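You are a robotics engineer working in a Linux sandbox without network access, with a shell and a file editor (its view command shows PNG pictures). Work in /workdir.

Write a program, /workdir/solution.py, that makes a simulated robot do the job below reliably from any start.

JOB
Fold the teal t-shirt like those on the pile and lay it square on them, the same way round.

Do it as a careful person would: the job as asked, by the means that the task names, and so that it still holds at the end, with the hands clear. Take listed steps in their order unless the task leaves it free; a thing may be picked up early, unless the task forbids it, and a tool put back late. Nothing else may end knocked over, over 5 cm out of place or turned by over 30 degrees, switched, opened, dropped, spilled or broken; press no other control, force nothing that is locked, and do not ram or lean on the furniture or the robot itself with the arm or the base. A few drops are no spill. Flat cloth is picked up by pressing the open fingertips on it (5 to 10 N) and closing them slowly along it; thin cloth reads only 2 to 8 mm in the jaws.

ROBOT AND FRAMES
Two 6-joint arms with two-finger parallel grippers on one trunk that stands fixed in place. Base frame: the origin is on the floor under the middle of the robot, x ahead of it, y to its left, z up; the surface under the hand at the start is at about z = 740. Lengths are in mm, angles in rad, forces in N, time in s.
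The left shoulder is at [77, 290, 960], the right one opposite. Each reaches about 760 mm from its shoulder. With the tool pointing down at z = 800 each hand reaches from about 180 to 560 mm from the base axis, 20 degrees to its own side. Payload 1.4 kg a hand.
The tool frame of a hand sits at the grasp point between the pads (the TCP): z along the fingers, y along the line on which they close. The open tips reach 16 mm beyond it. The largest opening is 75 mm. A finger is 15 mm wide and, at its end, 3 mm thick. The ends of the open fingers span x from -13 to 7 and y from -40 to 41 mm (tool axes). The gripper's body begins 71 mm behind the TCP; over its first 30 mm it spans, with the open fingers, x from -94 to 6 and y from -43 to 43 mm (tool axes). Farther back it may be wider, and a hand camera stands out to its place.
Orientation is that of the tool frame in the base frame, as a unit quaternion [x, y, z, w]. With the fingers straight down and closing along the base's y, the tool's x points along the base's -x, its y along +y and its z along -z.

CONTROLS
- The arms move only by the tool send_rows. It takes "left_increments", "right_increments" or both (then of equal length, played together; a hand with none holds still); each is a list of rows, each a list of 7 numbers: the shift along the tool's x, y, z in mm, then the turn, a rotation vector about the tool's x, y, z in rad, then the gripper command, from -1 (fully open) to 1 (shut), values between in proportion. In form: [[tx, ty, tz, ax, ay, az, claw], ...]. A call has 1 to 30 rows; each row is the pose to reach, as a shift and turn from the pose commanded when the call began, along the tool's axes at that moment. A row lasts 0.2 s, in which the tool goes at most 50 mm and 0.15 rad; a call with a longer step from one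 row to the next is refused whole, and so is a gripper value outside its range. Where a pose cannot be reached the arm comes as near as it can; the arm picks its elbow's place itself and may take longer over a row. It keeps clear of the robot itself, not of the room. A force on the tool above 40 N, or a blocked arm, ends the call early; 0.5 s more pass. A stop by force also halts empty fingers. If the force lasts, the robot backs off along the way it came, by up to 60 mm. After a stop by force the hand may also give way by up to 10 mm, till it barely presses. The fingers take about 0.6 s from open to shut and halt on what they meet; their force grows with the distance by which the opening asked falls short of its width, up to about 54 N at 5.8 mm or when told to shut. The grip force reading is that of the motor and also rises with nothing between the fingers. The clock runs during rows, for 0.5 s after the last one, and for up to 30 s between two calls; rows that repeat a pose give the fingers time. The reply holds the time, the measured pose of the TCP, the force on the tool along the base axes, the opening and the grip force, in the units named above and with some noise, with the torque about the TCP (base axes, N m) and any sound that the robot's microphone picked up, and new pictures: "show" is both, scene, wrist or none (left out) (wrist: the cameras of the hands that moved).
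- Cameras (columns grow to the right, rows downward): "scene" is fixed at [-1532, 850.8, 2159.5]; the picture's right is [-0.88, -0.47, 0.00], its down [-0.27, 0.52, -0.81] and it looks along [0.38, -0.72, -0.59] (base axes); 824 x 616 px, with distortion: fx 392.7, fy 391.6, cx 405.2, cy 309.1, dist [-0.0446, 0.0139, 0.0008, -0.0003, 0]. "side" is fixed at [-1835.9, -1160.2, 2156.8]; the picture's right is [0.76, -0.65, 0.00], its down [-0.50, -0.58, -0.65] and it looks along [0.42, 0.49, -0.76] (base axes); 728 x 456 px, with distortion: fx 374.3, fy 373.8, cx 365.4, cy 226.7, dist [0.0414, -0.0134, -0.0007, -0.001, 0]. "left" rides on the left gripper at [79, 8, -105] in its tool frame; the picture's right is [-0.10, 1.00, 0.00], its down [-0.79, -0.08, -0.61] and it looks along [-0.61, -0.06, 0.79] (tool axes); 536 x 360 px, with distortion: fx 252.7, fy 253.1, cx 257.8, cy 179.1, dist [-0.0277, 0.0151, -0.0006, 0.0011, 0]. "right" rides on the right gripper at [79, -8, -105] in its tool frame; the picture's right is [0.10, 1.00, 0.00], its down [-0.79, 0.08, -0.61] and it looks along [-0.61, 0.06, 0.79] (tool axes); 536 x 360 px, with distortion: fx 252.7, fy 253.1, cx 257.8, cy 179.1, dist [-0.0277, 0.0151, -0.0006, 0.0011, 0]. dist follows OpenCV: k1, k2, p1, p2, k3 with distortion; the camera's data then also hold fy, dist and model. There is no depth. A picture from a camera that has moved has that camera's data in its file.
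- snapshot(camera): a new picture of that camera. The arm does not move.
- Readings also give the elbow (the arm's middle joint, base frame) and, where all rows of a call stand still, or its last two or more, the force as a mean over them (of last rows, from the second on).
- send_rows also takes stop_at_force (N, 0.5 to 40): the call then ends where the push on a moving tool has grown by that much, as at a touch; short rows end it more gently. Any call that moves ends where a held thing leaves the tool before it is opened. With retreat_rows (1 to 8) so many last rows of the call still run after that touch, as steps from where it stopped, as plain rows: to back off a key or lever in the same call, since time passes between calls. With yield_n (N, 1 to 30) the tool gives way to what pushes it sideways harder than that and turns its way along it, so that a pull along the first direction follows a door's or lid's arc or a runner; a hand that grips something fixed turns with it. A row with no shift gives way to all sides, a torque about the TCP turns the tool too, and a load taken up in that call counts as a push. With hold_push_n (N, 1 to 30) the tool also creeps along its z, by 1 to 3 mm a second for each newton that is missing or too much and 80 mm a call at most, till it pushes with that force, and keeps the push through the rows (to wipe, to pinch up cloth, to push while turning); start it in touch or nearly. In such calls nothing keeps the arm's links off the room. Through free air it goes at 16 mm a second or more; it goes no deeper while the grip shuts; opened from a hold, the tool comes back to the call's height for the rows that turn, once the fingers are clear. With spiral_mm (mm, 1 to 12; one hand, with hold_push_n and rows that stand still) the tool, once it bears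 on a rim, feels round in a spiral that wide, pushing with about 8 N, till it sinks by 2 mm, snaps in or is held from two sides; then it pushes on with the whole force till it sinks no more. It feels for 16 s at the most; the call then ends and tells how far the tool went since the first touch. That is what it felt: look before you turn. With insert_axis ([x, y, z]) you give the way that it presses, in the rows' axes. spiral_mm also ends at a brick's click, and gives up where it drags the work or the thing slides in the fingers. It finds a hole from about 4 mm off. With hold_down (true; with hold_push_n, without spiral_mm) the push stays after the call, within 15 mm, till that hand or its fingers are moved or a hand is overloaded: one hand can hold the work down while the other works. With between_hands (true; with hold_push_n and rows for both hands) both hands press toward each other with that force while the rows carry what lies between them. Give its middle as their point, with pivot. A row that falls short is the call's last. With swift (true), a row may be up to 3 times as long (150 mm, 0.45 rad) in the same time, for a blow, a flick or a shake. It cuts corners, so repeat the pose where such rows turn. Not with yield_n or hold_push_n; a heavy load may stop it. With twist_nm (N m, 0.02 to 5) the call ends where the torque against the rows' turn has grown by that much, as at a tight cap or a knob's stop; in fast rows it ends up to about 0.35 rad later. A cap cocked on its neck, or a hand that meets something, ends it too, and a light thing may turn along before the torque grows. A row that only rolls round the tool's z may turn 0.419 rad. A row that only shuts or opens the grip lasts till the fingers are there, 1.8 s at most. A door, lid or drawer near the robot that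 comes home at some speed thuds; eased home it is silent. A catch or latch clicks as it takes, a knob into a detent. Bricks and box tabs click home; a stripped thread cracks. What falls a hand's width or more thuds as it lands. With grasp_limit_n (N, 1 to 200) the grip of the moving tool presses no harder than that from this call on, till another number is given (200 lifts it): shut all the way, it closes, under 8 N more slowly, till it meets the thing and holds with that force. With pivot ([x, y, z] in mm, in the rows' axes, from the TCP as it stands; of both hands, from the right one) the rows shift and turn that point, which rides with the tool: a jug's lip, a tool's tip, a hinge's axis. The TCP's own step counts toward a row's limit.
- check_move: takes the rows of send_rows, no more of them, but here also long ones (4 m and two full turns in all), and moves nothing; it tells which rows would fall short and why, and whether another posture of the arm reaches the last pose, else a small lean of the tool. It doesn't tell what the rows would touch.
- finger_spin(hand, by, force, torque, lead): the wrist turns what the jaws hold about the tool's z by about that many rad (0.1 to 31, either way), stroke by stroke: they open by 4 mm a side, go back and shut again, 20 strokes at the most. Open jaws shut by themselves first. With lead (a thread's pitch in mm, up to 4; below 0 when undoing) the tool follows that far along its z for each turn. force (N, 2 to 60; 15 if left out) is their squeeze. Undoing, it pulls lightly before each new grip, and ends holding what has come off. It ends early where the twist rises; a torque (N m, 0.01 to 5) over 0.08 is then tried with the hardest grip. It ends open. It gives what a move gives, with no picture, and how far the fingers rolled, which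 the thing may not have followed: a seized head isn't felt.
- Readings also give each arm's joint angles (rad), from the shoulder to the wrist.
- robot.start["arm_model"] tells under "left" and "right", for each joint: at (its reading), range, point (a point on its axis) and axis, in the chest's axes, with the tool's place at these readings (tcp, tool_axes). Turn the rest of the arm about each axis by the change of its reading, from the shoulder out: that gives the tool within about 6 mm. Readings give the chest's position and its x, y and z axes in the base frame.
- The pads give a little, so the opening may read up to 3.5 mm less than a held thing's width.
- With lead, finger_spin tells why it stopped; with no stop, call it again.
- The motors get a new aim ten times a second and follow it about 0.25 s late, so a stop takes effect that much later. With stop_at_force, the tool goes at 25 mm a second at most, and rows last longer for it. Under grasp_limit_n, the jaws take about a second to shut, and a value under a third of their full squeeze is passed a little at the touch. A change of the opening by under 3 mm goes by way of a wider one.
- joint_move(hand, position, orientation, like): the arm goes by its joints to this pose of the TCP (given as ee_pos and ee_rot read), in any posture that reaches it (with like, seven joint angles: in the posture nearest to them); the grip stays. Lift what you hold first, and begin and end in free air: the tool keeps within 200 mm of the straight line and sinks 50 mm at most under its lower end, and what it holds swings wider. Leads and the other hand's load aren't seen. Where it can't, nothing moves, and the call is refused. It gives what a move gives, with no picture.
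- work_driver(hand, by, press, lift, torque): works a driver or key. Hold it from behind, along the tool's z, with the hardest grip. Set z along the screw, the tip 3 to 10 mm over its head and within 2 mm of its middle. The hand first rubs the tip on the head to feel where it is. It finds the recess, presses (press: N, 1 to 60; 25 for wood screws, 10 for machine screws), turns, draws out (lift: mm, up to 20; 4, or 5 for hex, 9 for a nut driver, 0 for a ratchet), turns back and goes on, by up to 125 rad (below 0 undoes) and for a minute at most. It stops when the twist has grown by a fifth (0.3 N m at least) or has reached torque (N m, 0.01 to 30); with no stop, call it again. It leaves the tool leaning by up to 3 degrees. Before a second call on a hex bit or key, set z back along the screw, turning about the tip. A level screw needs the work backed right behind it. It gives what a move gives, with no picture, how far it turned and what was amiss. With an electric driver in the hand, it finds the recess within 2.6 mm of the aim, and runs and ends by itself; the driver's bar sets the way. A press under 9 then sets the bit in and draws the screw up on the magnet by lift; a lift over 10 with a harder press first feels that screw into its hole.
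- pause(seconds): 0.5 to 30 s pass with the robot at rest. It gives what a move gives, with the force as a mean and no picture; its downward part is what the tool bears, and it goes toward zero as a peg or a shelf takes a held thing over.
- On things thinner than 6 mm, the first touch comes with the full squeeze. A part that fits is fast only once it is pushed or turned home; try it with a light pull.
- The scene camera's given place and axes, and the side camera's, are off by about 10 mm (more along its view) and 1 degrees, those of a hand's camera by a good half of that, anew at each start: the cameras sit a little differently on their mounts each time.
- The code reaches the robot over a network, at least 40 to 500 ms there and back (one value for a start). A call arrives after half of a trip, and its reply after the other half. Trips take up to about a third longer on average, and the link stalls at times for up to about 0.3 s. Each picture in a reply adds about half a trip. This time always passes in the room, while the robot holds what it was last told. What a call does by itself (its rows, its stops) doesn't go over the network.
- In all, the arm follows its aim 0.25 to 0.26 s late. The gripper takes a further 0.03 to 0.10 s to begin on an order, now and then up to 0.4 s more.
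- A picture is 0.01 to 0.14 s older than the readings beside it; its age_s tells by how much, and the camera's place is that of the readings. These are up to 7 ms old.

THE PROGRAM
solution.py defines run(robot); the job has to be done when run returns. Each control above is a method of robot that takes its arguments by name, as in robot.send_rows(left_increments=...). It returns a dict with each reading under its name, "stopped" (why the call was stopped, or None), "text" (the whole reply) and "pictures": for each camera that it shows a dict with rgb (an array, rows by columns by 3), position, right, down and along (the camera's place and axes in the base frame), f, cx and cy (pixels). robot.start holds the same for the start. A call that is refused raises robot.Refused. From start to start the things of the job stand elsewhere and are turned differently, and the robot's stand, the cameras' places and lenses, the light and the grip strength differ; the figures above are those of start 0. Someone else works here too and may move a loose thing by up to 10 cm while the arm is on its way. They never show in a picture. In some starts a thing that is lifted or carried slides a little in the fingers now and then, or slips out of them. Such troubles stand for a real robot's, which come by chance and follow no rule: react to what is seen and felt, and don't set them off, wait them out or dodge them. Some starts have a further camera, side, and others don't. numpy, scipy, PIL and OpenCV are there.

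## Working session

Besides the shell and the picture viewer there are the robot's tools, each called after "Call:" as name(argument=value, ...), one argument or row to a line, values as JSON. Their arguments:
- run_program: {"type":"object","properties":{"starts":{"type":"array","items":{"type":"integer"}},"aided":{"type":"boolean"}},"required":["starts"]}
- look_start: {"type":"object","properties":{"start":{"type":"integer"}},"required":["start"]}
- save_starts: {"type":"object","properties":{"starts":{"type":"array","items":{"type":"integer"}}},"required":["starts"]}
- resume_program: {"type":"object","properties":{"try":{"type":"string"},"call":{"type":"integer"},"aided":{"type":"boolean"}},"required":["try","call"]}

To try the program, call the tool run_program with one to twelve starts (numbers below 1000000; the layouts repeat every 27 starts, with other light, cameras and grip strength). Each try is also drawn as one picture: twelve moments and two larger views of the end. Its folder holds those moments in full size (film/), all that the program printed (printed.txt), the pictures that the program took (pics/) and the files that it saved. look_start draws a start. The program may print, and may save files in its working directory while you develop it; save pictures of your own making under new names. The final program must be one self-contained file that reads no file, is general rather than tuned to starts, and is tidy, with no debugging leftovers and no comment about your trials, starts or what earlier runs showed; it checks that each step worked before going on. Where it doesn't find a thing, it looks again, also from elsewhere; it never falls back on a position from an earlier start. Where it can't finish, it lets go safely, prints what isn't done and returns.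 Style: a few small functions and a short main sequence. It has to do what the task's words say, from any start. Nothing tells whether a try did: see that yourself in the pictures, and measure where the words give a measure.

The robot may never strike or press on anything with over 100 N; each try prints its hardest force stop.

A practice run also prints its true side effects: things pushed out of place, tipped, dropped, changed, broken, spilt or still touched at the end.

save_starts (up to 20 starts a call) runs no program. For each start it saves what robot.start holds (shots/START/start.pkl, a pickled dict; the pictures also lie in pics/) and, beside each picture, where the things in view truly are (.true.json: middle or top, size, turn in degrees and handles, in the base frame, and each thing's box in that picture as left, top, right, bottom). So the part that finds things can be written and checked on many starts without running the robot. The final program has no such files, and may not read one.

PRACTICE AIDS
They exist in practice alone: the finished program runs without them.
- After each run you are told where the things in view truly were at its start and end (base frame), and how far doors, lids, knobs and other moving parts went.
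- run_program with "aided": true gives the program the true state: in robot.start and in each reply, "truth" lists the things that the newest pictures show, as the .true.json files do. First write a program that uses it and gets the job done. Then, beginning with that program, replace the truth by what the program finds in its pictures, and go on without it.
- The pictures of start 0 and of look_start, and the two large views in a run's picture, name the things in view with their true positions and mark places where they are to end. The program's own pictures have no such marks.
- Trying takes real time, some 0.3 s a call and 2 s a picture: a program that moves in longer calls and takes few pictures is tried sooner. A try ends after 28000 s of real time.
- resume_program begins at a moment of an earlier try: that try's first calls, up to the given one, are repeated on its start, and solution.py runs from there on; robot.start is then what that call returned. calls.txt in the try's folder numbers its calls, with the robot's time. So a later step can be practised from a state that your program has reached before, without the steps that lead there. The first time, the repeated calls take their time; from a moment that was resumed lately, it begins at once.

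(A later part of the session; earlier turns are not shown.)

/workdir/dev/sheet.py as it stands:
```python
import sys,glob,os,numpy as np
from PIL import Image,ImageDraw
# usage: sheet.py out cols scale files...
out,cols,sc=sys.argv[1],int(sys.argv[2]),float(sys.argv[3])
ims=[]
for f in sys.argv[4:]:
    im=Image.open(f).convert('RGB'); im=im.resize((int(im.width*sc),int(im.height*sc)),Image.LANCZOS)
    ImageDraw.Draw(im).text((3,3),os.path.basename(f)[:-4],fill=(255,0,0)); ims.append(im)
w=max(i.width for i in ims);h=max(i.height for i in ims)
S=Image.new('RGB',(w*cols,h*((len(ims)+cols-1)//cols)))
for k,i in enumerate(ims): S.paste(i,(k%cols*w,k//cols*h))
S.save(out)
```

```bash
cd /workdir && cat solution.py | sed -n 330,860p
```

```text
        line = gaussian_filter1d(contour[:, 0].astype(float), 2, axis=0, mode="wrap")
        normal = (np.roll(line, -1, 0) - np.roll(line, 1, 0))[:, ::-1] * [-1, 1]
        normal /= np.linalg.norm(normal, axis=1, keepdims=True) + 1e-9
        probes = line[:, None] + normal[:, None] * steps[:, None]
        level = map_coordinates(red, [probes[..., 1], probes[..., 0]], order=1, mode="nearest")
        inner, outer = level[:, :3].mean(1), level[:, -4:].mean(1)
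        dark = np.clip((outer[:, None] - level) / np.maximum(outer - inner, 1)[:, None], 0, 1)
        lit = np.where(line[:, 1] < 0.37 * len(red), 45, 90)    # lower down, dim may be a finger
        clear = ((outer > 1.7 * inner) & (outer > lit) & (line > 6).all(1)
                 & (line < [red.shape[1] - 7, red.shape[0] - 7]).all(1))
        if clear.sum() > 12:
            patches.append((line + normal * (0.5 * dark.sum(1) - 5.25)[:, None])[clear])
    return patches


def rays(camera, pixels):
    """Lines of sight through pixels, in the camera's axes."""
    flat = cv2.undistortPoints(np.asarray(pixels, float).reshape(-1, 1, 2), camera.matrix, camera.dist)
    return np.c_[flat[:, 0], np.ones(len(flat))]


def on_level(camera, sights, height):
    """Where lines of sight meet the level `height` above the table."""
    sights = sights @ camera.axes.T
    return camera.place + sights * ((TABLE + height - camera.place[2]) / np.minimum(sights[:, 2:], -0.05))


def pixels_of(camera, points):
    local = (np.asarray(points, float) - camera.place) @ camera.axes
    flat = local[..., :2] / np.maximum(local[..., 2:], 1e-3)
    square = np.minimum((flat ** 2).sum(-1, keepdims=True), 4)
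    flat = flat * (1 + camera.dist[0] * square + camera.dist[1] * square ** 2)
    return flat * np.diag(camera.matrix)[:2] + camera.matrix[:2, 2]


def fingertips(views):
    """Pixels of the two open fingertips: the tops of what is dark grey in all of a hand's views."""
    dark = np.all([(tealness(v.rgb) < 0.08) & (v.rgb.max(2) < 110) for v in views], axis=0)
    dark = np.argwhere(cv2.morphologyEx(dark.astype(np.uint8), cv2.MORPH_OPEN, np.ones((3, 3))))[:, ::-1]
    hand, tips = views[0].hand, []
    pose = hand.pose_at(views[0].joints)
    for side in (-1, 1):
        expected = pixels_of(hand.camera(views[0]), pose.tip + side * 40 * pose.axes[:, 1])
        near = dark[(np.abs(dark - expected) < 55).all(1)]
        if not len(near):
            raise Trouble("the fingers do not show in the hand's camera")
        top = near[:, 1].min()
        tips.append((near[near[:, 1] <= top + 2, 0].mean(), top - 0.5))
    return np.array(tips)


def thinned(points, most):
    return points[np.linspace(0, len(points) - 1, min(most, len(points))).astype(int)]


def edge_sights(view, wanted, height, most=60):
    """Lines of sight to the edges of those teal patches whose points on the level are `wanted`."""
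    camera = view.hand.camera(view)
    patches = [rays(camera, patch) for patch in cloth_edges(view.rgb)]
    patches = [p for p in patches if wanted(on_level(camera, p, height))]
    return thinned(np.vstack(patches), most) if patches else np.zeros((0, 3))


def guess_shirt(views):
    """The flat shirt's rough place: where its outline best meets the teal edges."""
    points = thinned(np.vstack([on_level(v.hand.camera(v), edge_sights(v, len, 3), 3) for v in views]), 200)
    points = points[np.linalg.norm(points[:, :2], axis=1) < 1000]
    if len(points) < 40:
        return None
    middle = np.median(points, axis=0)
    fits = []
    for yaw in range(0, 360, 30):
        for aside in (0, 150):
            origin = middle - 240 * heading(yaw) + aside * heading(90)
            fits.append(least_squares(lambda x: outside(Frame(*x).local(points), SHIRT), [*origin[:2], yaw],
                                      loss="cauchy", f_scale=25, max_nfev=15))
    x, y, yaw = min(fits, key=lambda fit: fit.cost).x
    return Frame(x, y, (yaw + 180) % 360 - 180)


def shirt_sights(view, shirt, slack):
    return edge_sights(view, lambda p: np.median(outside(shirt.local(p), SHIRT)) < slack, 3)


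def outline_misses(view, sights, shirt):
    camera = view.hand.camera(view)
    points = on_level(camera, sights, 3)
    return outside(shirt.local(points), SHIRT) * 300 / np.linalg.norm(points - camera.place, axis=1)


def calibrate(hands, views, shirt):
    """Fits the arms' offsets, the cameras' mounts and the shirt's place to all the views.

    Returns the shirt's frame and the worst view's miss in mm."""
    scale = np.repeat([0.012, 0.06, 25.0, 0.01, 7.0], 3)
    own = {hand: [v for v in views if v.hand is hand] for hand in hands}
    tips = {hand: rays(hand.camera(own[hand][0]), fingertips(own[hand])) for hand in hands}
    sights = [shirt_sights(view, shirt, 60) for view in views]

    def misses(x, spread):
        terms = [x[:30]]
        for hand, part in zip(hands, x[:30].reshape(2, 15)):
            hand.offset, hand.shift, hand.mount = np.split(part * scale, [6, 9])
            view = own[hand][0]
            camera, pose = hand.camera(view), hand.pose_at(view.joints)
            place, ways = (camera.place - pose.tip) @ pose.axes, tips[hand] @ camera.axes.T @ pose.axes
            found = (place - ways * place[2] / ways[:, 2:])[:, :2]
            terms.append(2 * (found - [[2.5, -40.3], [2.5, 40.3]]).ravel())
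            terms.append((hand.truly(view.joints)[0] - hand.forward(view.joints)[0]) / 4)
        edge = np.concatenate([outline_misses(v, s, Frame(*x[30:])) for v, s in zip(views, sights)])
        return np.concatenate(terms + [np.sign(edge) * np.sqrt(np.log1p((edge / spread) ** 2)) / 2])

    x = np.r_[np.zeros(30), shirt]
    for spread in (25, 6, 2):
        x = least_squares(misses, x, args=(spread,), max_nfev=10).x
    misses(x, 2)
    shirt = Frame(*x[30:])
    return shirt, max(np.median(np.abs(outline_misses(v, s, shirt))) if len(s) > 20 else np.inf
                      for v, s in zip(views, sights))


def survey(arms):
    """Looks at the flat shirt from several sides and calibrates the arms on it."""
    middle, others = 40.0, [220.0, -140.0, 40.0]
    while others:
        views = []
        for x, y, yaw, lean in ((330, 150, 0, 0), (390, 240, 45, 0), (420, 270, 90, 10)):
            views += arms.move({h: [h.reaching([x, middle + h.sign * y, 935], pointing(-h.sign * yaw, lean), OPEN)]
                                for h in arms.hands}, rest=2, look=True)
        middle, frame = others.pop(0), guess_shirt(views)
        if frame is None:
            continue
        with suppress(Trouble):
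            frame, miss = calibrate(arms.hands, views, frame)
            if miss < 2.5:
                return Shirt(frame)
            middle = np.clip(frame.at(220, 0)[1], -140, 220)
    raise Trouble("no flat teal shirt is to be seen")


def edge_points(view, height, wanted=len, most=150):
    """The edges of the wanted teal patches, put on the level `height` above the table."""
    return on_level(view.hand.camera(view), edge_sights(view, wanted, height, most), height)


def fitted(misses, guess, spreads=(20, 3)):
    """Robust least squares from coarse to fine; returns the values and their misses."""
    for spread in spreads:
        fit = least_squares(misses, guess, loss="cauchy", f_scale=spread, max_nfev=25)
        guess = fit.x
    return fit.x, np.abs(fit.fun)


def stand_by(hand):
    return Pose(np.array([380, hand.sign * 300, 920.0]), pointing(0), OPEN)


def look_down(arms, hand, frame):
    """A view from right above a folded shirt, with the other hand out of the way."""
    lean, other = np.interp(hand.sign * frame.y, [100, 300], [0, 20]), arms.other(hand)
    tip = frame.at(-5 - max(0, frame.x - 480), hand.sign * (45 - 2.5 * lean), 230 + 2 * lean)
    way = tip - hand.points[0]
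    yaw = hand.sign * np.clip(hand.sign * frame.yaw, hand.sign * np.degrees(np.arctan2(way[1], way[0])) - 20, 45)
    pose = hand.reaching(tip, tilted(yaw, 0, hand.sign * lean, -hand.sign * 90), OPEN, heading(yaw - 90))
    return arms.move({hand: [pose], other: [stand_by(other)]}, rest=2, look=True)[0]


def overview(arms, shirt):
    """The shirt's edge points. Till it is halved, each hand sees those on its own side."""
    def near(points):
        return np.percentile(shirt.beyond(points), 30) < 45

    if shirt.halved:
        hand = arms.left if shirt.middle.y > 50 else arms.right
        points = edge_points(look_down(arms, hand, shirt.middle), 10, near, 300)
        return points[outside(shirt.beside.local(points), FOLDED) > shirt.beyond(points)] if shirt.beside else points
    frame, kept = shirt.frame, []
    poses = {h: [h.reaching(frame.at(220 - h.sign * 40, h.sign * 175, 190),
                            pointing(frame.yaw - h.sign * 90), OPEN)] for h in arms.hands}
    for view in arms.move(poses, rest=2, look=True):
        points = edge_points(view, 3 if view.hand.sign in shirt.spread else 6, near, 300)
        kept.append(points[view.hand.sign * frame.local(points)[:, 1] > -15])
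    return thinned(np.vstack(kept), 300)


def locate(arms, shirt):
    """Finds the shirt anew, and checks that it is folded as far as it is thought to be."""
    def placed(x):
        return shirt._replace(frame=Frame(*x[:3]), width=x[3], start=x[4])

    known = np.array([*shirt.frame, shirt.width, shirt.start])
    guess = known
    for _ in range(3):
        points = overview(arms, placed(guess))
        if len(points) < 80:
            guess = known + [60, 0, 0, 0, 0]
            continue
        x, miss = fitted(lambda x: np.r_[placed(x).beyond(points), (x - known)[3:] / 4], guess, (50, 15, 3))
        found, moved, guess = placed(x), np.linalg.norm((x - guess)[:2]), x
        if np.median(miss) < 4.5 and np.percentile(miss, 90) < 35 and moved < 40:
            loose = ~np.isin(np.sign(found.frame.local(points)[:, 1]), shirt.spread) & (found.beyond(points) > 35)
            if loose.sum() > 12 or np.abs(x - known)[3:].max() > 45:
                raise Trouble("a fold is not where it should be")
            return found
        if np.linalg.norm((x - known)[:2]) > 160:
            guess = known
    raise Trouble("the shirt does not lie as expected")


def edge_shift(view, shirt, spot, height):
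    """By how much the cloth's edges round a spot lie off where they are thought to be."""
    points = edge_points(view, height, most=1000)
    points = thinned(points[np.linalg.norm(points - spot, axis=1) < 75], 120)
    if len(points) >= 30:
        shift, miss = fitted(lambda x: np.r_[shirt.beyond(points[:, :2] - x), 0.5 * x], [0.0, 0.0])
        if np.median(miss) < 5 and np.linalg.norm(shift) < 50:
            return np.r_[shift, 0]
    raise Trouble("the cloth's edge is not under the hand")


def fit_pile(points, guesses):
    """The pile's frame that brings the most points onto its outline, and their number."""
    fits = [fitted(lambda x: outside(Frame(*x).local(points), FOLDED), guess) for guess in guesses]
    (x, y, yaw), miss = min(fits, key=lambda fit: np.log1p((fit[1] / 3) ** 2).sum())
    return Frame(x, y, (yaw + 180) % 360 - 180), (miss < 5).sum()


def find_pile(arms, shirt):
    """The hand on the pile's side, and the pile's frame as seen from right above it."""
    def apart(points):
        return np.percentile(shirt.beyond(points), 75) > 70 and np.ptp(points, axis=0).max() < 550

    for hand, y in [(hand, y) for y in (390, 520, 270) for hand in arms.hands[::-1]]:
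        pile = Frame(380, hand.sign * y, 0)
        for look in range(4):
            points = edge_points(look_down(arms, hand, pile), 48, apart, 200)
            points = points[shirt.beyond(points) > 25]
            if len(points) < 60:
                break
            middle, last = (points.min(0) + points.max(0))[:2] / 2, pile
            pile, count = fit_pile(points, [(*middle, yaw) for yaw in range(0, 360, 45)])
            if count < 0.6 * len(points):
                pile = Frame(*middle, 0)
            elif look and np.hypot(*last.local(middle)) < 40:
                return hand, pile
    raise Trouble("the pile is not to be seen")


# ---------------------------------------------------------------- gripping

def press(arms, poses, force=7.0):
    """Lowers the fingertips till they bear on the table; returns how deep each hand is aimed."""
    depth = {hand: -2.0 for hand in poses}
    for slack in (2, 2, 2, 2, 2, 3, 4):
        arms.move({h: [raised(poses[h], -depth[h])] for h in poses}, step=7, rest=1)
        lacking = {h: force - arms.push(h) for h in poses if force - arms.push(h) > slack}
        if not lacking:
            return depth
        for hand in lacking:
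            depth[hand] += min(1.3 * lacking[hand] + 1, 7)
    raise Trouble("the fingers did not find the table")


def check_grips(arms, hands):
    if not all(arms.holds(hand) for hand in hands):
        raise Trouble("the cloth is not in the fingers")


def take_edge(arms, shirt, grips, span=45.0, bite=36.0, height=3.0):
    """Pinches the cloth across its edge: one finger comes down beside it, the other on it.

    `grips` gives each hand's pose at the edge and the way into the cloth. Returns by how much
    each hand found the edge shifted."""
    shift = {hand: 0.0 for hand in grips}

    def at(hand, gap, inside):
        pose, inward = grips[hand]
        slope = abs(pose.axes[2, 1])
        way = inward * np.sqrt(1 - slope ** 2) + slope * UP
        return Pose(pose.tip + shift[hand] + inside * inward + gap / 2 * way, pose.axes, gap)

    empty = list(grips)
    for _ in range(3):
        views = arms.move({h: [raised(at(h, span, -9), 40 + height)] for h in empty}, rest=2, look=True)
        shift.update({v.hand: edge_shift(v, shirt, grips[v.hand][0].tip, height) for v in views})
        for hand in empty:
            hand.taken_from = (at(hand, 0, bite - 8), -grips[hand][1])
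        with suppress(Trouble):
            arms.move({h: [raised(at(h, span, -9), 32)] for h in empty}, step=10)
            depth = press(arms, {h: at(h, span, -9) for h in empty})
            arms.move({h: [raised(at(h, 0, bite), -depth[h])] for h in empty}, rows=6, rest=1)
        empty = [hand for hand in grips if not arms.holds(hand)]
        if not empty:
            return shift
        arms.move({h: [raised(h.pose, 30, max(h.gap, 24))] for h in empty}, step=10)
    raise Trouble("the fingers do not get hold of the cloth")


def slide(arms, strokes):
    """Presses on the shirt and pushes it over the table, each hand from its first pose to its second."""
    arms.move({h: [raised(strokes[h][0], 90) if h in strokes else stand_by(h)] for h in arms.hands})
    arms.move({h: [raised(start, 22)] for h, (start, _) in strokes.items()})
    depth = press(arms, {h: start for h, (start, _) in strokes.items()})
    arms.move({h: [raised(end, -depth[h])] for h, (_, end) in strokes.items()}, step=14, rest=1)
    arms.move({h: [raised(end, 20), raised(end, 65)] for h, (_, end) in strokes.items()})


def swing(arms, routes, step):
    """Carries cloth over. If that is cut short, what is still held is laid down all the same."""
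    try:
        arms.move(routes, step)
    except Trouble:
        arms.move({hand: route[-2:] for hand, route in routes.items()}, step)


def brush_off(hand, way):
    """The poses that let a flap go and stroke its end flat in the direction `way`."""
    return [hand.reaching(hand.pose.tip + ahead * way + up * UP, hand.pose.axes, 24)
            for ahead, up in ((8, 9), (36, 9), (30, 50))]


def let_go(arms):
    """Lays back whatever is held, opens the hands and takes them up and apart."""
    held = {hand: hand.taken_from for hand in arms.hands if arms.holds(hand) and hand.taken_from}
    with suppress(Trouble):
        if held:
            arms.move({h: [between(h.pose, raised(pose, 60), 0.5), raised(pose, 10), raised(pose, 12, 24)]
                       for h, (pose, _) in held.items()}, step=20, rows=3)
            arms.move({h: brush_off(h, outward) for h, (_, outward) in held.items()}, step=16)
    for lift, rows in ((8, 3), (70, 1)):
        with suppress(Trouble):
            arms.move({h: [raised(h.pose, lift * (h.pose.tip[2] < 900), max(h.gap, 24))]
                       for h in arms.hands}, rows=rows)
    for hand in sorted(arms.hands, key=lambda h: h.sign * h.pose.tip[1]):
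        with suppress(Trouble):
            arms.move({hand: [Pose(np.array([350, hand.sign * 190, 920.0]), pointing(0), OPEN)]})
    arms.settle()


# ---------------------------------------------------------------- the steps

def next_side(shirt):
    """The side to fold in next: that whose hem corner the opposite hand reaches best."""
    return min(shirt.spread, key=lambda side: shirt.frame.at(0, side * 166) @ [-0.5, side, 0])


def draw_out(arms, shirt):
    """Slides the shirt away from the trunk by its shoulders, if its hem is too near to fold."""
    def lacking():
        return WORK_X - shirt.frame.at(0, next_side(shirt) * 166)[0]

    if lacking() < 24:
        return shirt
    way = np.array([lacking() - 10, 0, 0])
    ends = {h: h.reaching(shirt.frame.at(380, h.sign * 125) + way, pointing(0), 20) for h in arms.hands}
    slide(arms, {h: (end._replace(tip=end.tip - way), end) for h, end in ends.items()})
    shirt = locate(arms, shirt._replace(frame=shirt.frame._replace(x=shirt.frame.x + way[0])))
    if lacking() > 34:
        raise Trouble("the shirt did not slide")
    return shirt


def fold_side(arms, shirt):
    """Folds a side in with its sleeve: the hand of that side takes the cuff, the other reaches
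    across for the hem's corner. As they lift, they draw the shirt squarely before the robot."""
    frame, side = shirt.frame, next_side(shirt)
    near, far = arms.hands[::side]
    goal = Frame(WORK_X, side * (50 if len(shirt.spread) == 2 else 8), 0)
    along = {near: 330, far: 28 + max(0, 208 - frame.at(28, side * 150)[0])}
    edge, crease, shift = {near: 254.5, far: 166}, 85, {near: 0.0, far: 0.0}

    def at(hand, frame, across, height, lean, roll=0.0):
        tip = frame.at(along[hand], side * across, height) + shift[hand]
        back, bent = (np.interp(tip[0], [235, 290], [-13, -5]), 0.62) if hand is far else (0, 0.95)
        return hand.reaching(tip, tilted(frame.yaw, back, side * lean, side * roll), 0, bent=bent)

    def swung(hand, frame, angle):
        out, up, _ = (edge[hand] - 30 - crease) * heading(angle)
        share = angle / 180
        lean, roll = (36, 0) if hand is far else (-14 * share, 10 - 35 * share)
        return at(hand, frame, crease + out, 8 + 0.8 * up + 10 * share, lean, roll)

    hem, cuff = at(far, frame, edge[far], 0, -3), at(near, frame, edge[near], 0, -6, 10)
    arms.move({near: [Pose(np.array([430, side * 400, 920.0]), pointing(0), 45)],
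               far: [Pose(np.array([310, hem.tip[1] - side * 70, 820.0]), hem.axes, 45)]})
    shift.update(take_edge(arms, shirt, {far: (hem, heading(frame.yaw - side * 90))}))
    arms.move({far: [raised(far.pose, 18), at(far, frame, edge[far] - 38, 14, 36)]})
    arms.move({near: [raised(cuff, 130, 45)]})
    shift.update(take_edge(arms, shirt, {near: (cuff, heading(frame.yaw - side * 80))}))
    arms.move({h: [swung(h, frame, 12), swung(h, frame.toward(goal, 0.3), 26), swung(h, goal, 26),
                   swung(h, goal, 50), swung(h, goal, 70)] for h in along}, step=20)
    check_grips(arms, along)
    swing(arms, {h: [swung(h, goal, angle) for angle in (90, 110, 125, 140, 155, 170, 180)] for h in along}, 25)
    arms.move({h: [raised(h.pose, 3, 24)] for h in along}, rows=3)
    arms.move({far: [far.pose._replace(tip=far.pose.tip - 50 * far.pose.axes[:, 2]),
                     Pose(np.array([320, -side * 170, 860.0]), pointing(0), OPEN)]})
    with suppress(Trouble):
        arms.move({near: brush_off(near, heading(goal.yaw - side * 90))}, step=16)
    return locate(arms, shirt._replace(frame=goal, spread=tuple(s for s in shirt.spread if s != side)))


def fold_in_half(arms, shirt):
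    """Takes the hem in both hands and lays it just short of the collar."""
    frame, hem, landing = shirt.frame, shirt.start, 418

    def at(hand, along, height):
        return hand.reaching(frame.at(along, hand.sign * 62, height),
                             tilted(frame.yaw, 0, -hand.sign * 28, -hand.sign * 90), 0)

    def swung(hand, angle):
        back, up, _ = ((landing - hem) / 2 - 30) * heading(angle)
        return at(hand, (landing + hem) / 2 - back, 10 + 0.75 * up + 24 * angle / 180)

    grips = {h: (at(h, hem, 0), heading(frame.yaw)) for h in arms.hands}
    arms.move({h: [Pose(pose.tip + [70, h.sign * 20, 90], pose.axes, 45)] for h, (pose, _) in grips.items()})
    take_edge(arms, shirt, grips, height=6)
    arms.move({h: [swung(h, angle) for angle in (5, 20, 40, 60, 80, 100)] for h in grips}, step=28)
    check_grips(arms, grips)
    swing(arms, {h: [swung(h, angle) for angle in (120, 140, 160, 170, 180)] for h in grips}, 28)
    arms.move({h: [raised(h.pose, 3, 24)] for h in grips}, rows=3)
    with suppress(Trouble):
        arms.move({h: brush_off(h, heading(frame.yaw)) for h in grips}, step=16)
    return locate(arms, shirt._replace(start=(landing + hem) / 2 + 10))


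def clear_of_beam(frame, margin):
    """The place for a folded shirt, moved ahead if a corner would touch the robot's cross-beam."""
    lacking = BEAM_X + margin + np.abs(heading(frame.yaw)) @ [112, 80, 0] - frame.x
    return frame.moved(max(lacking, 0), 0)


def bring_to_pile(arms, shirt):
    """Slides and turns the folded shirt till it lies side by side with the pile."""
    hand, pile = find_pile(arms, shirt)
    shirt, goal = shirt._replace(beside=pile), clear_of_beam(pile.moved(0, -hand.sign * 252), 25)
    for _ in range(4):
        middle = shirt.middle
        if np.hypot(*goal.local(middle.at(0, 0))) < 25 and abs(goal.yaw - middle.yaw) < 12:
            return shirt
        stroke = (middle, middle.toward(goal, 1.07))        # the cloth lags behind the fingers
        slide(arms, {hand: [hand.reaching(frame.at(-20, 0, 12), pointing(frame.yaw), 60, heading(frame.yaw - 90))
                            for frame in stroke]})
        shirt = locate(arms, shirt._replace(frame=goal.moved(-(shirt.start + 445) / 2, 0)))
    raise Trouble("the folded shirt did not slide")


def reach_over(hand, frame, along, onward, height, lean, gap=0.0):
    """A pose over a folded shirt. `onward` and `lean` count toward the hand's own side."""
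    tip = frame.at(along, hand.sign * onward, height)
    tip[0] = max(tip[0], BEAM_X + 45)
    axes = tilted(frame.yaw, np.interp(tip[0], [220, 280], [-12, 10]), -hand.sign * lean)
    return hand.reaching(tip, axes, gap, heading(frame.yaw - 90), 0.8)


def lay_on_pile(arms, shirt):
    """Takes the side of the folded shirt that is farther from the pile, turns the shirt over like a
    page and draws it up onto the pile. Its other side stays down, so that no flap falls open."""
    hand, pile = find_pile(arms, shirt)
    middle, goal, half = shirt.middle, clear_of_beam(pile.moved(3, 0), 10), shirt.width / 2
    end = half - 39

    def at(frame, *place):
        return reach_over(hand, frame, 0, *place)

    arms.move({hand: [at(middle, -half, 120, -5, 65)]})
    take_edge(arms, shirt, {hand: (at(middle, -half, 0, -5), heading(middle.yaw + hand.sign * 90))}, 65, 25, 10)
    arms.move({hand: [at(middle, 28 - half, 25, -5)]}, step=20)
    check_grips(arms, [hand])
    hand.taken_from = None
    over = [at(middle, 50 - half, 63, 0), at(middle, 90 - half, 101, 5),
            at(middle, half - 50, 115, 10), at(middle, half + 10, 115, 15)]
    onto = [at(goal, -90, PILE_TOP + 63, 20), at(goal, -30, PILE_TOP + 68, 25),
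            at(goal, end - 20, PILE_TOP + 50, 25), at(goal, end, PILE_TOP + 18, 25)]
    swing(arms, {hand: over + onto}, 22)
    arms.move({hand: [raised(hand.pose, 2, 30)]}, rows=3)
    arms.move({hand: [at(goal, end + 25, PILE_TOP + 42, 25, 30), at(goal, end + 25, PILE_TOP + 90, 20, 30)]}, step=14)
    smooth(arms, hand, goal)
    check_stack(arms, hand, pile)


def smooth(arms, hand, frame):
    """Strokes the shirt on the pile flat toward the two corners that were lifted."""
    for inner, outer in ((45, 70), (-50, -88)):
        stroke = ((inner, 0, 85), (inner, 5, 36), (outer, 100, 26), (outer, 105, 85))
        with suppress(Trouble):
            arms.move({hand: [reach_over(hand, frame, along, onward, PILE_TOP + up, 20)
                              for along, onward, up in stroke]}, step=16)


def check_stack(arms, hand, pile):
    """Sees to it that no cloth lies beside the pile and that the print is uppermost in its middle."""
    view = look_down(arms, hand, pile)
    rim = edge_points(view, PILE_TOP + 8, lambda p: np.median(outside(pile.local(p), FOLDED)) < 250)
    if len(rim) < 40 or np.percentile(outside(pile.local(rim), FOLDED), 90) > 35:
        raise Trouble("the shirt does not lie within the pile's edges")
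    rgb, camera = view.rgb, hand.camera(view)
    pale = np.argwhere((cloth_mask(rgb) == 0) & (rgb.min(2) > 1.2 * np.median(rgb[cloth_mask(rgb) > 0, 1])))
    marks = pile.local(on_level(camera, rays(camera, pale[::2, ::-1]), PILE_TOP + 25))
    marks = marks[outside(marks, FOLDED) < -20]
    if len(marks) < 60 or abs(marks[:, 1].mean()) > 30:
        raise Trouble("the print does not lie uppermost in the middle of the pile")


def attempt(arms, step, shirt):
    """Does a step; where it fails, lets go, finds the shirt again and repeats it."""
    for _ in range(3):
        try:
            return step(arms, shirt)
        except Trouble as trouble:
            print(f"Trying again: {trouble}.")
            let_go(arms)
            shirt = locate(arms, shirt)
    return step(arms, shirt)


def run(robot):
    arms = Arms(robot)
    undone = "the shirt is not folded and not on the pile"
    try:
        shirt = survey(arms)
        for step in (draw_out, fold_side, fold_side, fold_in_half):
            shirt = attempt(arms, step, shirt)
        undone = "the shirt is folded but does not lie square on the pile"
        shirt = attempt(arms, bring_to_pile, shirt)
        attempt(arms, lay_on_pile, shirt)
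    except (Trouble, robot.Refused) as trouble:
        let_go(arms)
        print(f"Not done: {undone} ({trouble}).")
```

Call:
run_program(
  starts=[1012,1013,1014,1015,1016,1017,1018,1019,1020,1021,1022,1023],
)

```text
start 1012: the program ran to its end; ended at 246 s after 104 calls; force stops 0; side effects: none; picture: runs/038_start1012/film.png
truly, at the start (base frame, mm): teal t-shirt middle [424.0, 61.0, 742.0]; folded teal t-shirt middle [365.0, -415.0, 792.0], turned -122.0 degrees; folded teal t-shirt middle [370.0, -418.0, 771.0], turned -121.0 degrees; folded teal t-shirt middle [367.0, -410.0, 750.0], turned -124.0 degrees
truly, at the end (base frame, mm): teal t-shirt middle [356.0, -412.0, 815.0]; folded teal t-shirt middle [361.0, -422.0, 792.0], turned -122.0 degrees; folded teal t-shirt middle [370.0, -418.0, 771.0], turned -121.0 degrees; folded teal t-shirt middle [367.0, -410.0, 750.0], turned -124.0 degrees

start 1013: the program ran to its end; ended at 227 s after 85 calls; force stops 0; side effects: none; picture: runs/038_start1013/film.png
truly, at the start (base frame, mm): teal t-shirt middle [426.0, 61.0, 742.0]; folded teal t-shirt middle [383.0, -398.0, 792.0], turned -92.0 degrees; folded teal t-shirt middle [394.0, -401.0, 771.0], turned -91.0 degrees; folded teal t-shirt middle [387.0, -397.0, 750.0], turned -94.0 degrees
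truly, at the end (base frame, mm): teal t-shirt middle [376.0, -406.0, 814.0]; folded teal t-shirt middle [384.0, -405.0, 792.0], turned -91.0 degrees; folded teal t-shirt middle [394.0, -401.0, 771.0], turned -91.0 degrees

start 1014: the program ran to its end; ended at 212 s after 89 calls; force stops 0; side effects: none; picture: runs/038_start1014/film.png
truly, at the start (base frame, mm): teal t-shirt middle [441.0, 37.0, 742.0]; folded teal t-shirt middle [309.0, -431.0, 792.0], turned -82.0 degrees; folded teal t-shirt middle [321.0, -426.0, 771.0], turned -81.0 degrees; folded teal t-shirt middle [315.0, -422.0, 750.0], turned -83.0 degrees
truly, at the end (base frame, mm): teal t-shirt middle [303.0, -423.0, 811.0]; folded teal t-shirt middle [310.0, -439.0, 792.0], turned -80.0 degrees; folded teal t-shirt middle [321.0, -426.0, 771.0], turned -81.0 degrees; folded teal t-shirt middle [315.0, -422.0, 750.0], turned -83.0 degrees

start 1015: the program ran to its end; ended at 204 s after 76 calls; force stops 0; side effects: none; picture: runs/038_start1015/film.png
truly, at the start (base frame, mm): teal t-shirt middle [496.0, 123.0, 742.0]; folded teal t-shirt middle [393.0, -320.0, 792.0], turned -102.0 degrees; folded teal t-shirt middle [402.0, -331.0, 771.0], turned -101.0 degrees; folded teal t-shirt middle [397.0, -322.0, 750.0], turned -104.0 degrees
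truly, at the end (base frame, mm): teal t-shirt middle [379.0, -314.0, 814.0]; folded teal t-shirt middle [393.0, -326.0, 792.0], turned -101.0 degrees; folded teal t-shirt middle [402.0, -331.0, 771.0], turned -101.0 degrees; folded teal t-shirt middle [397.0, -323.0, 750.0], turned -104.0 degrees

start 1016: the program ran to its end; ended at 211 s after 81 calls; force stops 0; side effects: none; picture: runs/038_start1016/film.png
truly, at the start (base frame, mm): teal t-shirt middle [451.0, 56.0, 742.0]; folded teal t-shirt middle [382.0, -382.0, 792.0], turned -66.0 degrees; folded teal t-shirt middle [392.0, -384.0, 771.0], turned -65.0 degrees; folded teal t-shirt middle [384.0, -380.0, 750.0], turned -67.0 degrees
truly, at the end (base frame, mm): teal t-shirt middle [382.0, -385.0, 815.0]; folded teal t-shirt middle [385.0, -390.0, 792.0], turned -65.0 degrees; folded teal t-shirt middle [392.0, -384.0, 771.0], turned -65.0 degrees; folded teal t-shirt middle [384.0, -380.0, 750.0], turned -67.0 degrees

start 1017: the program ran to its end; ended at 238 s after 100 calls; force stops 0; side effects: none; picture: runs/038_start1017/film.png
truly, at the start (base frame, mm): teal t-shirt middle [406.0, 39.0, 742.0]; folded teal t-shirt middle [326.0, -399.0, 792.0], turned -102.0 degrees; folded teal t-shirt middle [335.0, -410.0, 771.0], turned -101.0 degrees; folded teal t-shirt middle [330.0, -401.0, 750.0], turned -103.0 degrees
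truly, at the end (base frame, mm): teal t-shirt middle [318.0, -397.0, 814.0]; folded teal t-shirt middle [325.0, -405.0, 792.0], turned -101.0 degrees; folded teal t-shirt middle [335.0, -410.0, 771.0], turned -101.0 degrees
Trying again: the cloth's edge is not under the hand.

start 1018: the program ran to its end; ended at 223 s after 82 calls; force stops 0; side effects: none; picture: runs/038_start1018/film.png
truly, at the start (base frame, mm): teal t-shirt middle [438.0, 126.0, 742.0]; folded teal t-shirt middle [294.0, -314.0, 792.0], turned -103.0 degrees; folded teal t-shirt middle [303.0, -325.0, 771.0], turned -102.0 degrees; folded teal t-shirt middle [298.0, -316.0, 750.0], turned -104.0 degrees
truly, at the end (base frame, mm): teal t-shirt middle [291.0, -313.0, 813.0]; folded teal t-shirt middle [304.0, -304.0, 792.0], turned -106.0 degrees

start 1019: the program ran to its end; ended at 240 s after 85 calls; force stops 0; side effects: none; picture: runs/038_start1019/film.png
truly, at the start (base frame, mm): teal t-shirt middle [485.0, 80.0, 742.0]; folded teal t-shirt middle [453.0, -431.0, 792.0], turned -68.0 degrees; folded teal t-shirt middle [463.0, -432.0, 771.0], turned -67.0 degrees; folded teal t-shirt middle [456.0, -427.0, 750.0], turned -69.0 degrees
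truly, at the end (base frame, mm): teal t-shirt middle [447.0, -440.0, 815.0]; folded teal t-shirt middle [458.0, -442.0, 792.0], turned -66.0 degrees; folded teal t-shirt middle [463.0, -433.0, 771.0], turned -67.0 degrees; folded teal t-shirt middle [456.0, -428.0, 750.0], turned -69.0 degrees

start 1020: the program ran to its end; ended at 243 s after 89 calls; force stops 0; side effects: none; picture: runs/038_start1020/film.png
truly, at the start (base frame, mm): teal t-shirt middle [464.0, -8.0, 742.0]; folded teal t-shirt middle [451.0, -473.0, 792.0], turned -107.0 degrees; folded teal t-shirt middle [459.0, -481.0, 771.0], turned -106.0 degrees; folded teal t-shirt middle [454.0, -472.0, 750.0], turned -109.0 degrees
truly, at the end (base frame, mm): teal t-shirt middle [444.0, -477.0, 815.0]; folded teal t-shirt middle [449.0, -484.0, 792.0], turned -107.0 degrees; folded teal t-shirt middle [459.0, -482.0, 771.0], turned -106.0 degrees; folded teal t-shirt middle [454.0, -472.0, 750.0], turned -109.0 degrees

start 1021: the program ran to its end; ended at 212 s after 90 calls; force stops 0; side effects: none; picture: runs/038_start1021/film.png
truly, at the start (base frame, mm): teal t-shirt middle [433.0, 41.0, 742.0]; folded teal t-shirt middle [420.0, -397.0, 792.0], turned -63.0 degrees; folded teal t-shirt middle [429.0, -398.0, 771.0], turned -62.0 degrees; folded teal t-shirt middle [422.0, -396.0, 750.0], turned -64.0 degrees
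truly, at the end (base frame, mm): teal t-shirt middle [420.0, -405.0, 815.0]; folded teal t-shirt middle [424.0, -405.0, 792.0], turned -62.0 degrees; folded teal t-shirt middle [429.0, -398.0, 771.0], turned -62.0 degrees; folded teal t-shirt middle [422.0, -396.0, 750.0], turned -64.0 degrees

start 1022: the program ran to its end; ended at 237 s after 80 calls; force stops 0; side effects: none; picture: runs/038_start1022/film.png
truly, at the start (base frame, mm): teal t-shirt middle [437.0, 130.0, 742.0]; folded teal t-shirt middle [281.0, -313.0, 792.0], turned -93.0 degrees; folded teal t-shirt middle [292.0, -317.0, 771.0], turned -92.0 degrees; folded teal t-shirt middle [286.0, -313.0, 750.0], turned -95.0 degrees
truly, at the end (base frame, mm): teal t-shirt middle [286.0, -319.0, 814.0]; folded teal t-shirt middle [281.0, -320.0, 792.0], turned -95.0 degrees

start 1023: the program ran to its end; ended at 213 s after 79 calls; force stops 0; side effects: none; picture: runs/038_start1023/film.png
truly, at the start (base frame, mm): teal t-shirt middle [497.0, 159.0, 742.0]; folded teal t-shirt middle [452.0, -328.0, 792.0], turned -66.0 degrees; folded teal t-shirt middle [462.0, -330.0, 771.0], turned -65.0 degrees; folded teal t-shirt middle [455.0, -326.0, 750.0], turned -67.0 degrees
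truly, at the end (base frame, mm): teal t-shirt middle [457.0, -336.0, 816.0]; folded teal t-shirt middle [455.0, -333.0, 792.0], turned -66.0 degrees; folded teal t-shirt middle [462.0, -330.0, 771.0], turned -65.0 degrees; folded teal t-shirt middle [455.0, -326.0, 750.0], turned -67.0 degrees
```

```bash
cd /workdir && cat dev/last.sh && dev/last.sh runs/038_* && ls runs/038_start1012 runs/038_start1012/film
```

```text
#!/bin/bash
# last right-hand picture of each run, labelled by start
cd /workdir; rm -rf dev/L; mkdir dev/L; for r in "$@"; do cp $(ls $r/pics/*_right.png | tail -1) dev/L/${r##*start}.png; done; python3 dev/sheet.py dev/s.png 3 1.15 dev/L/*.png
runs/038_start1012:
calls.txt
film
film.png
pics
printed.txt
solution.py

runs/038_start1012/film:
00_0s.png
01_24s.png
02_39s.png
03_58s.png
04_81s.png
05_92s.png
06_114s.png
07_129s.png
08_152s.png
09_182s.png
10_206s.png
11_246s.png
```

View /workdir/dev/s.png

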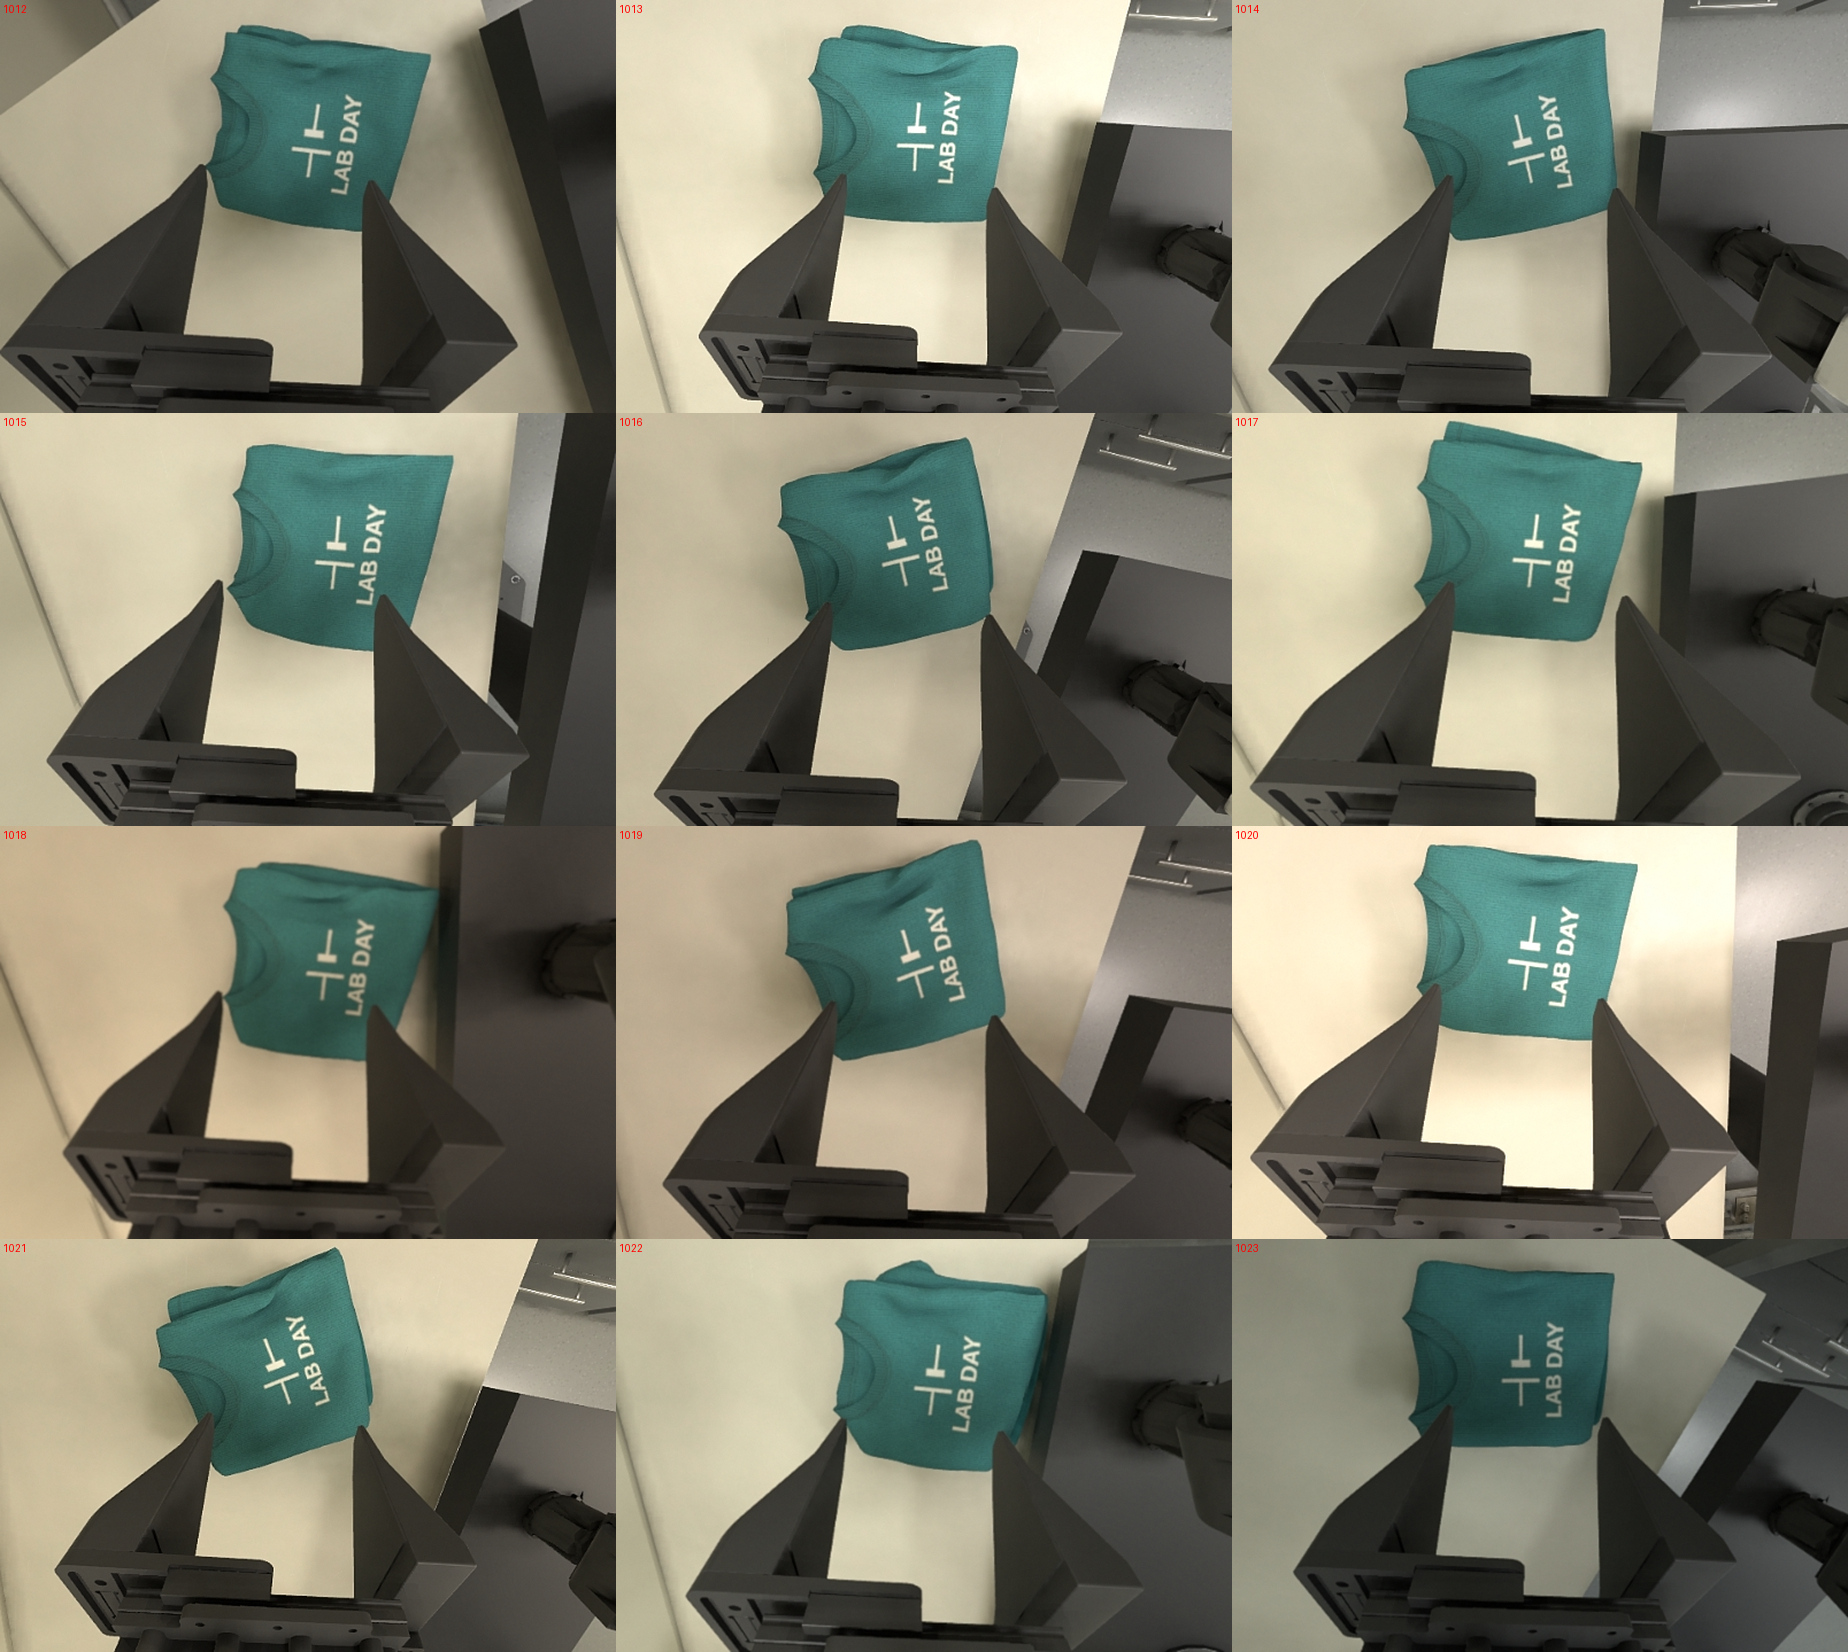

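```bash
cd /workdir && md5sum solution.py dev/final_034.py && for r in runs/038_*; do echo "== $r"; cat $r/printed.txt | tail -5; done; ls runs/038_start1022/pics | head -50
```

```text
6db828f2c8f05e9e306906f2d9aa76d0  solution.py
6db828f2c8f05e9e306906f2d9aa76d0  dev/final_034.py
== runs/038_start1012
== runs/038_start1013
== runs/038_start1014
== runs/038_start1015
== runs/038_start1016
== runs/038_start1017
Trying again: the cloth's edge is not under the hand.
== runs/038_start1018
== runs/038_start1019
== runs/038_start1020
== runs/038_start1021
== runs/038_start1022
== runs/038_start1023
000_left.json
000_left.png
000_right.json
000_right.png
000_scene.json
000_scene.png
000_side.json
000_side.png
001_left.json
001_left.png
001_right.json
001_right.png
002_left.json
002_left.png
002_right.json
002_right.png
004_left.json
004_left.png
004_right.json
004_right.png
007_left.json
007_left.png
018_right.json
018_right.png
032_left.json
032_left.png
032_right.json
032_right.png
035_right.json
035_right.png
045_left.json
045_left.png
059_left.json
059_left.png
059_right.json
059_right.png
060_left.json
060_left.png
060_right.json
060_right.png
063_left.json
063_left.png
063_right.json
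063_right.png
073_left.json
073_left.png
073_right.json
073_right.png
075_left.json
075_left.png
```

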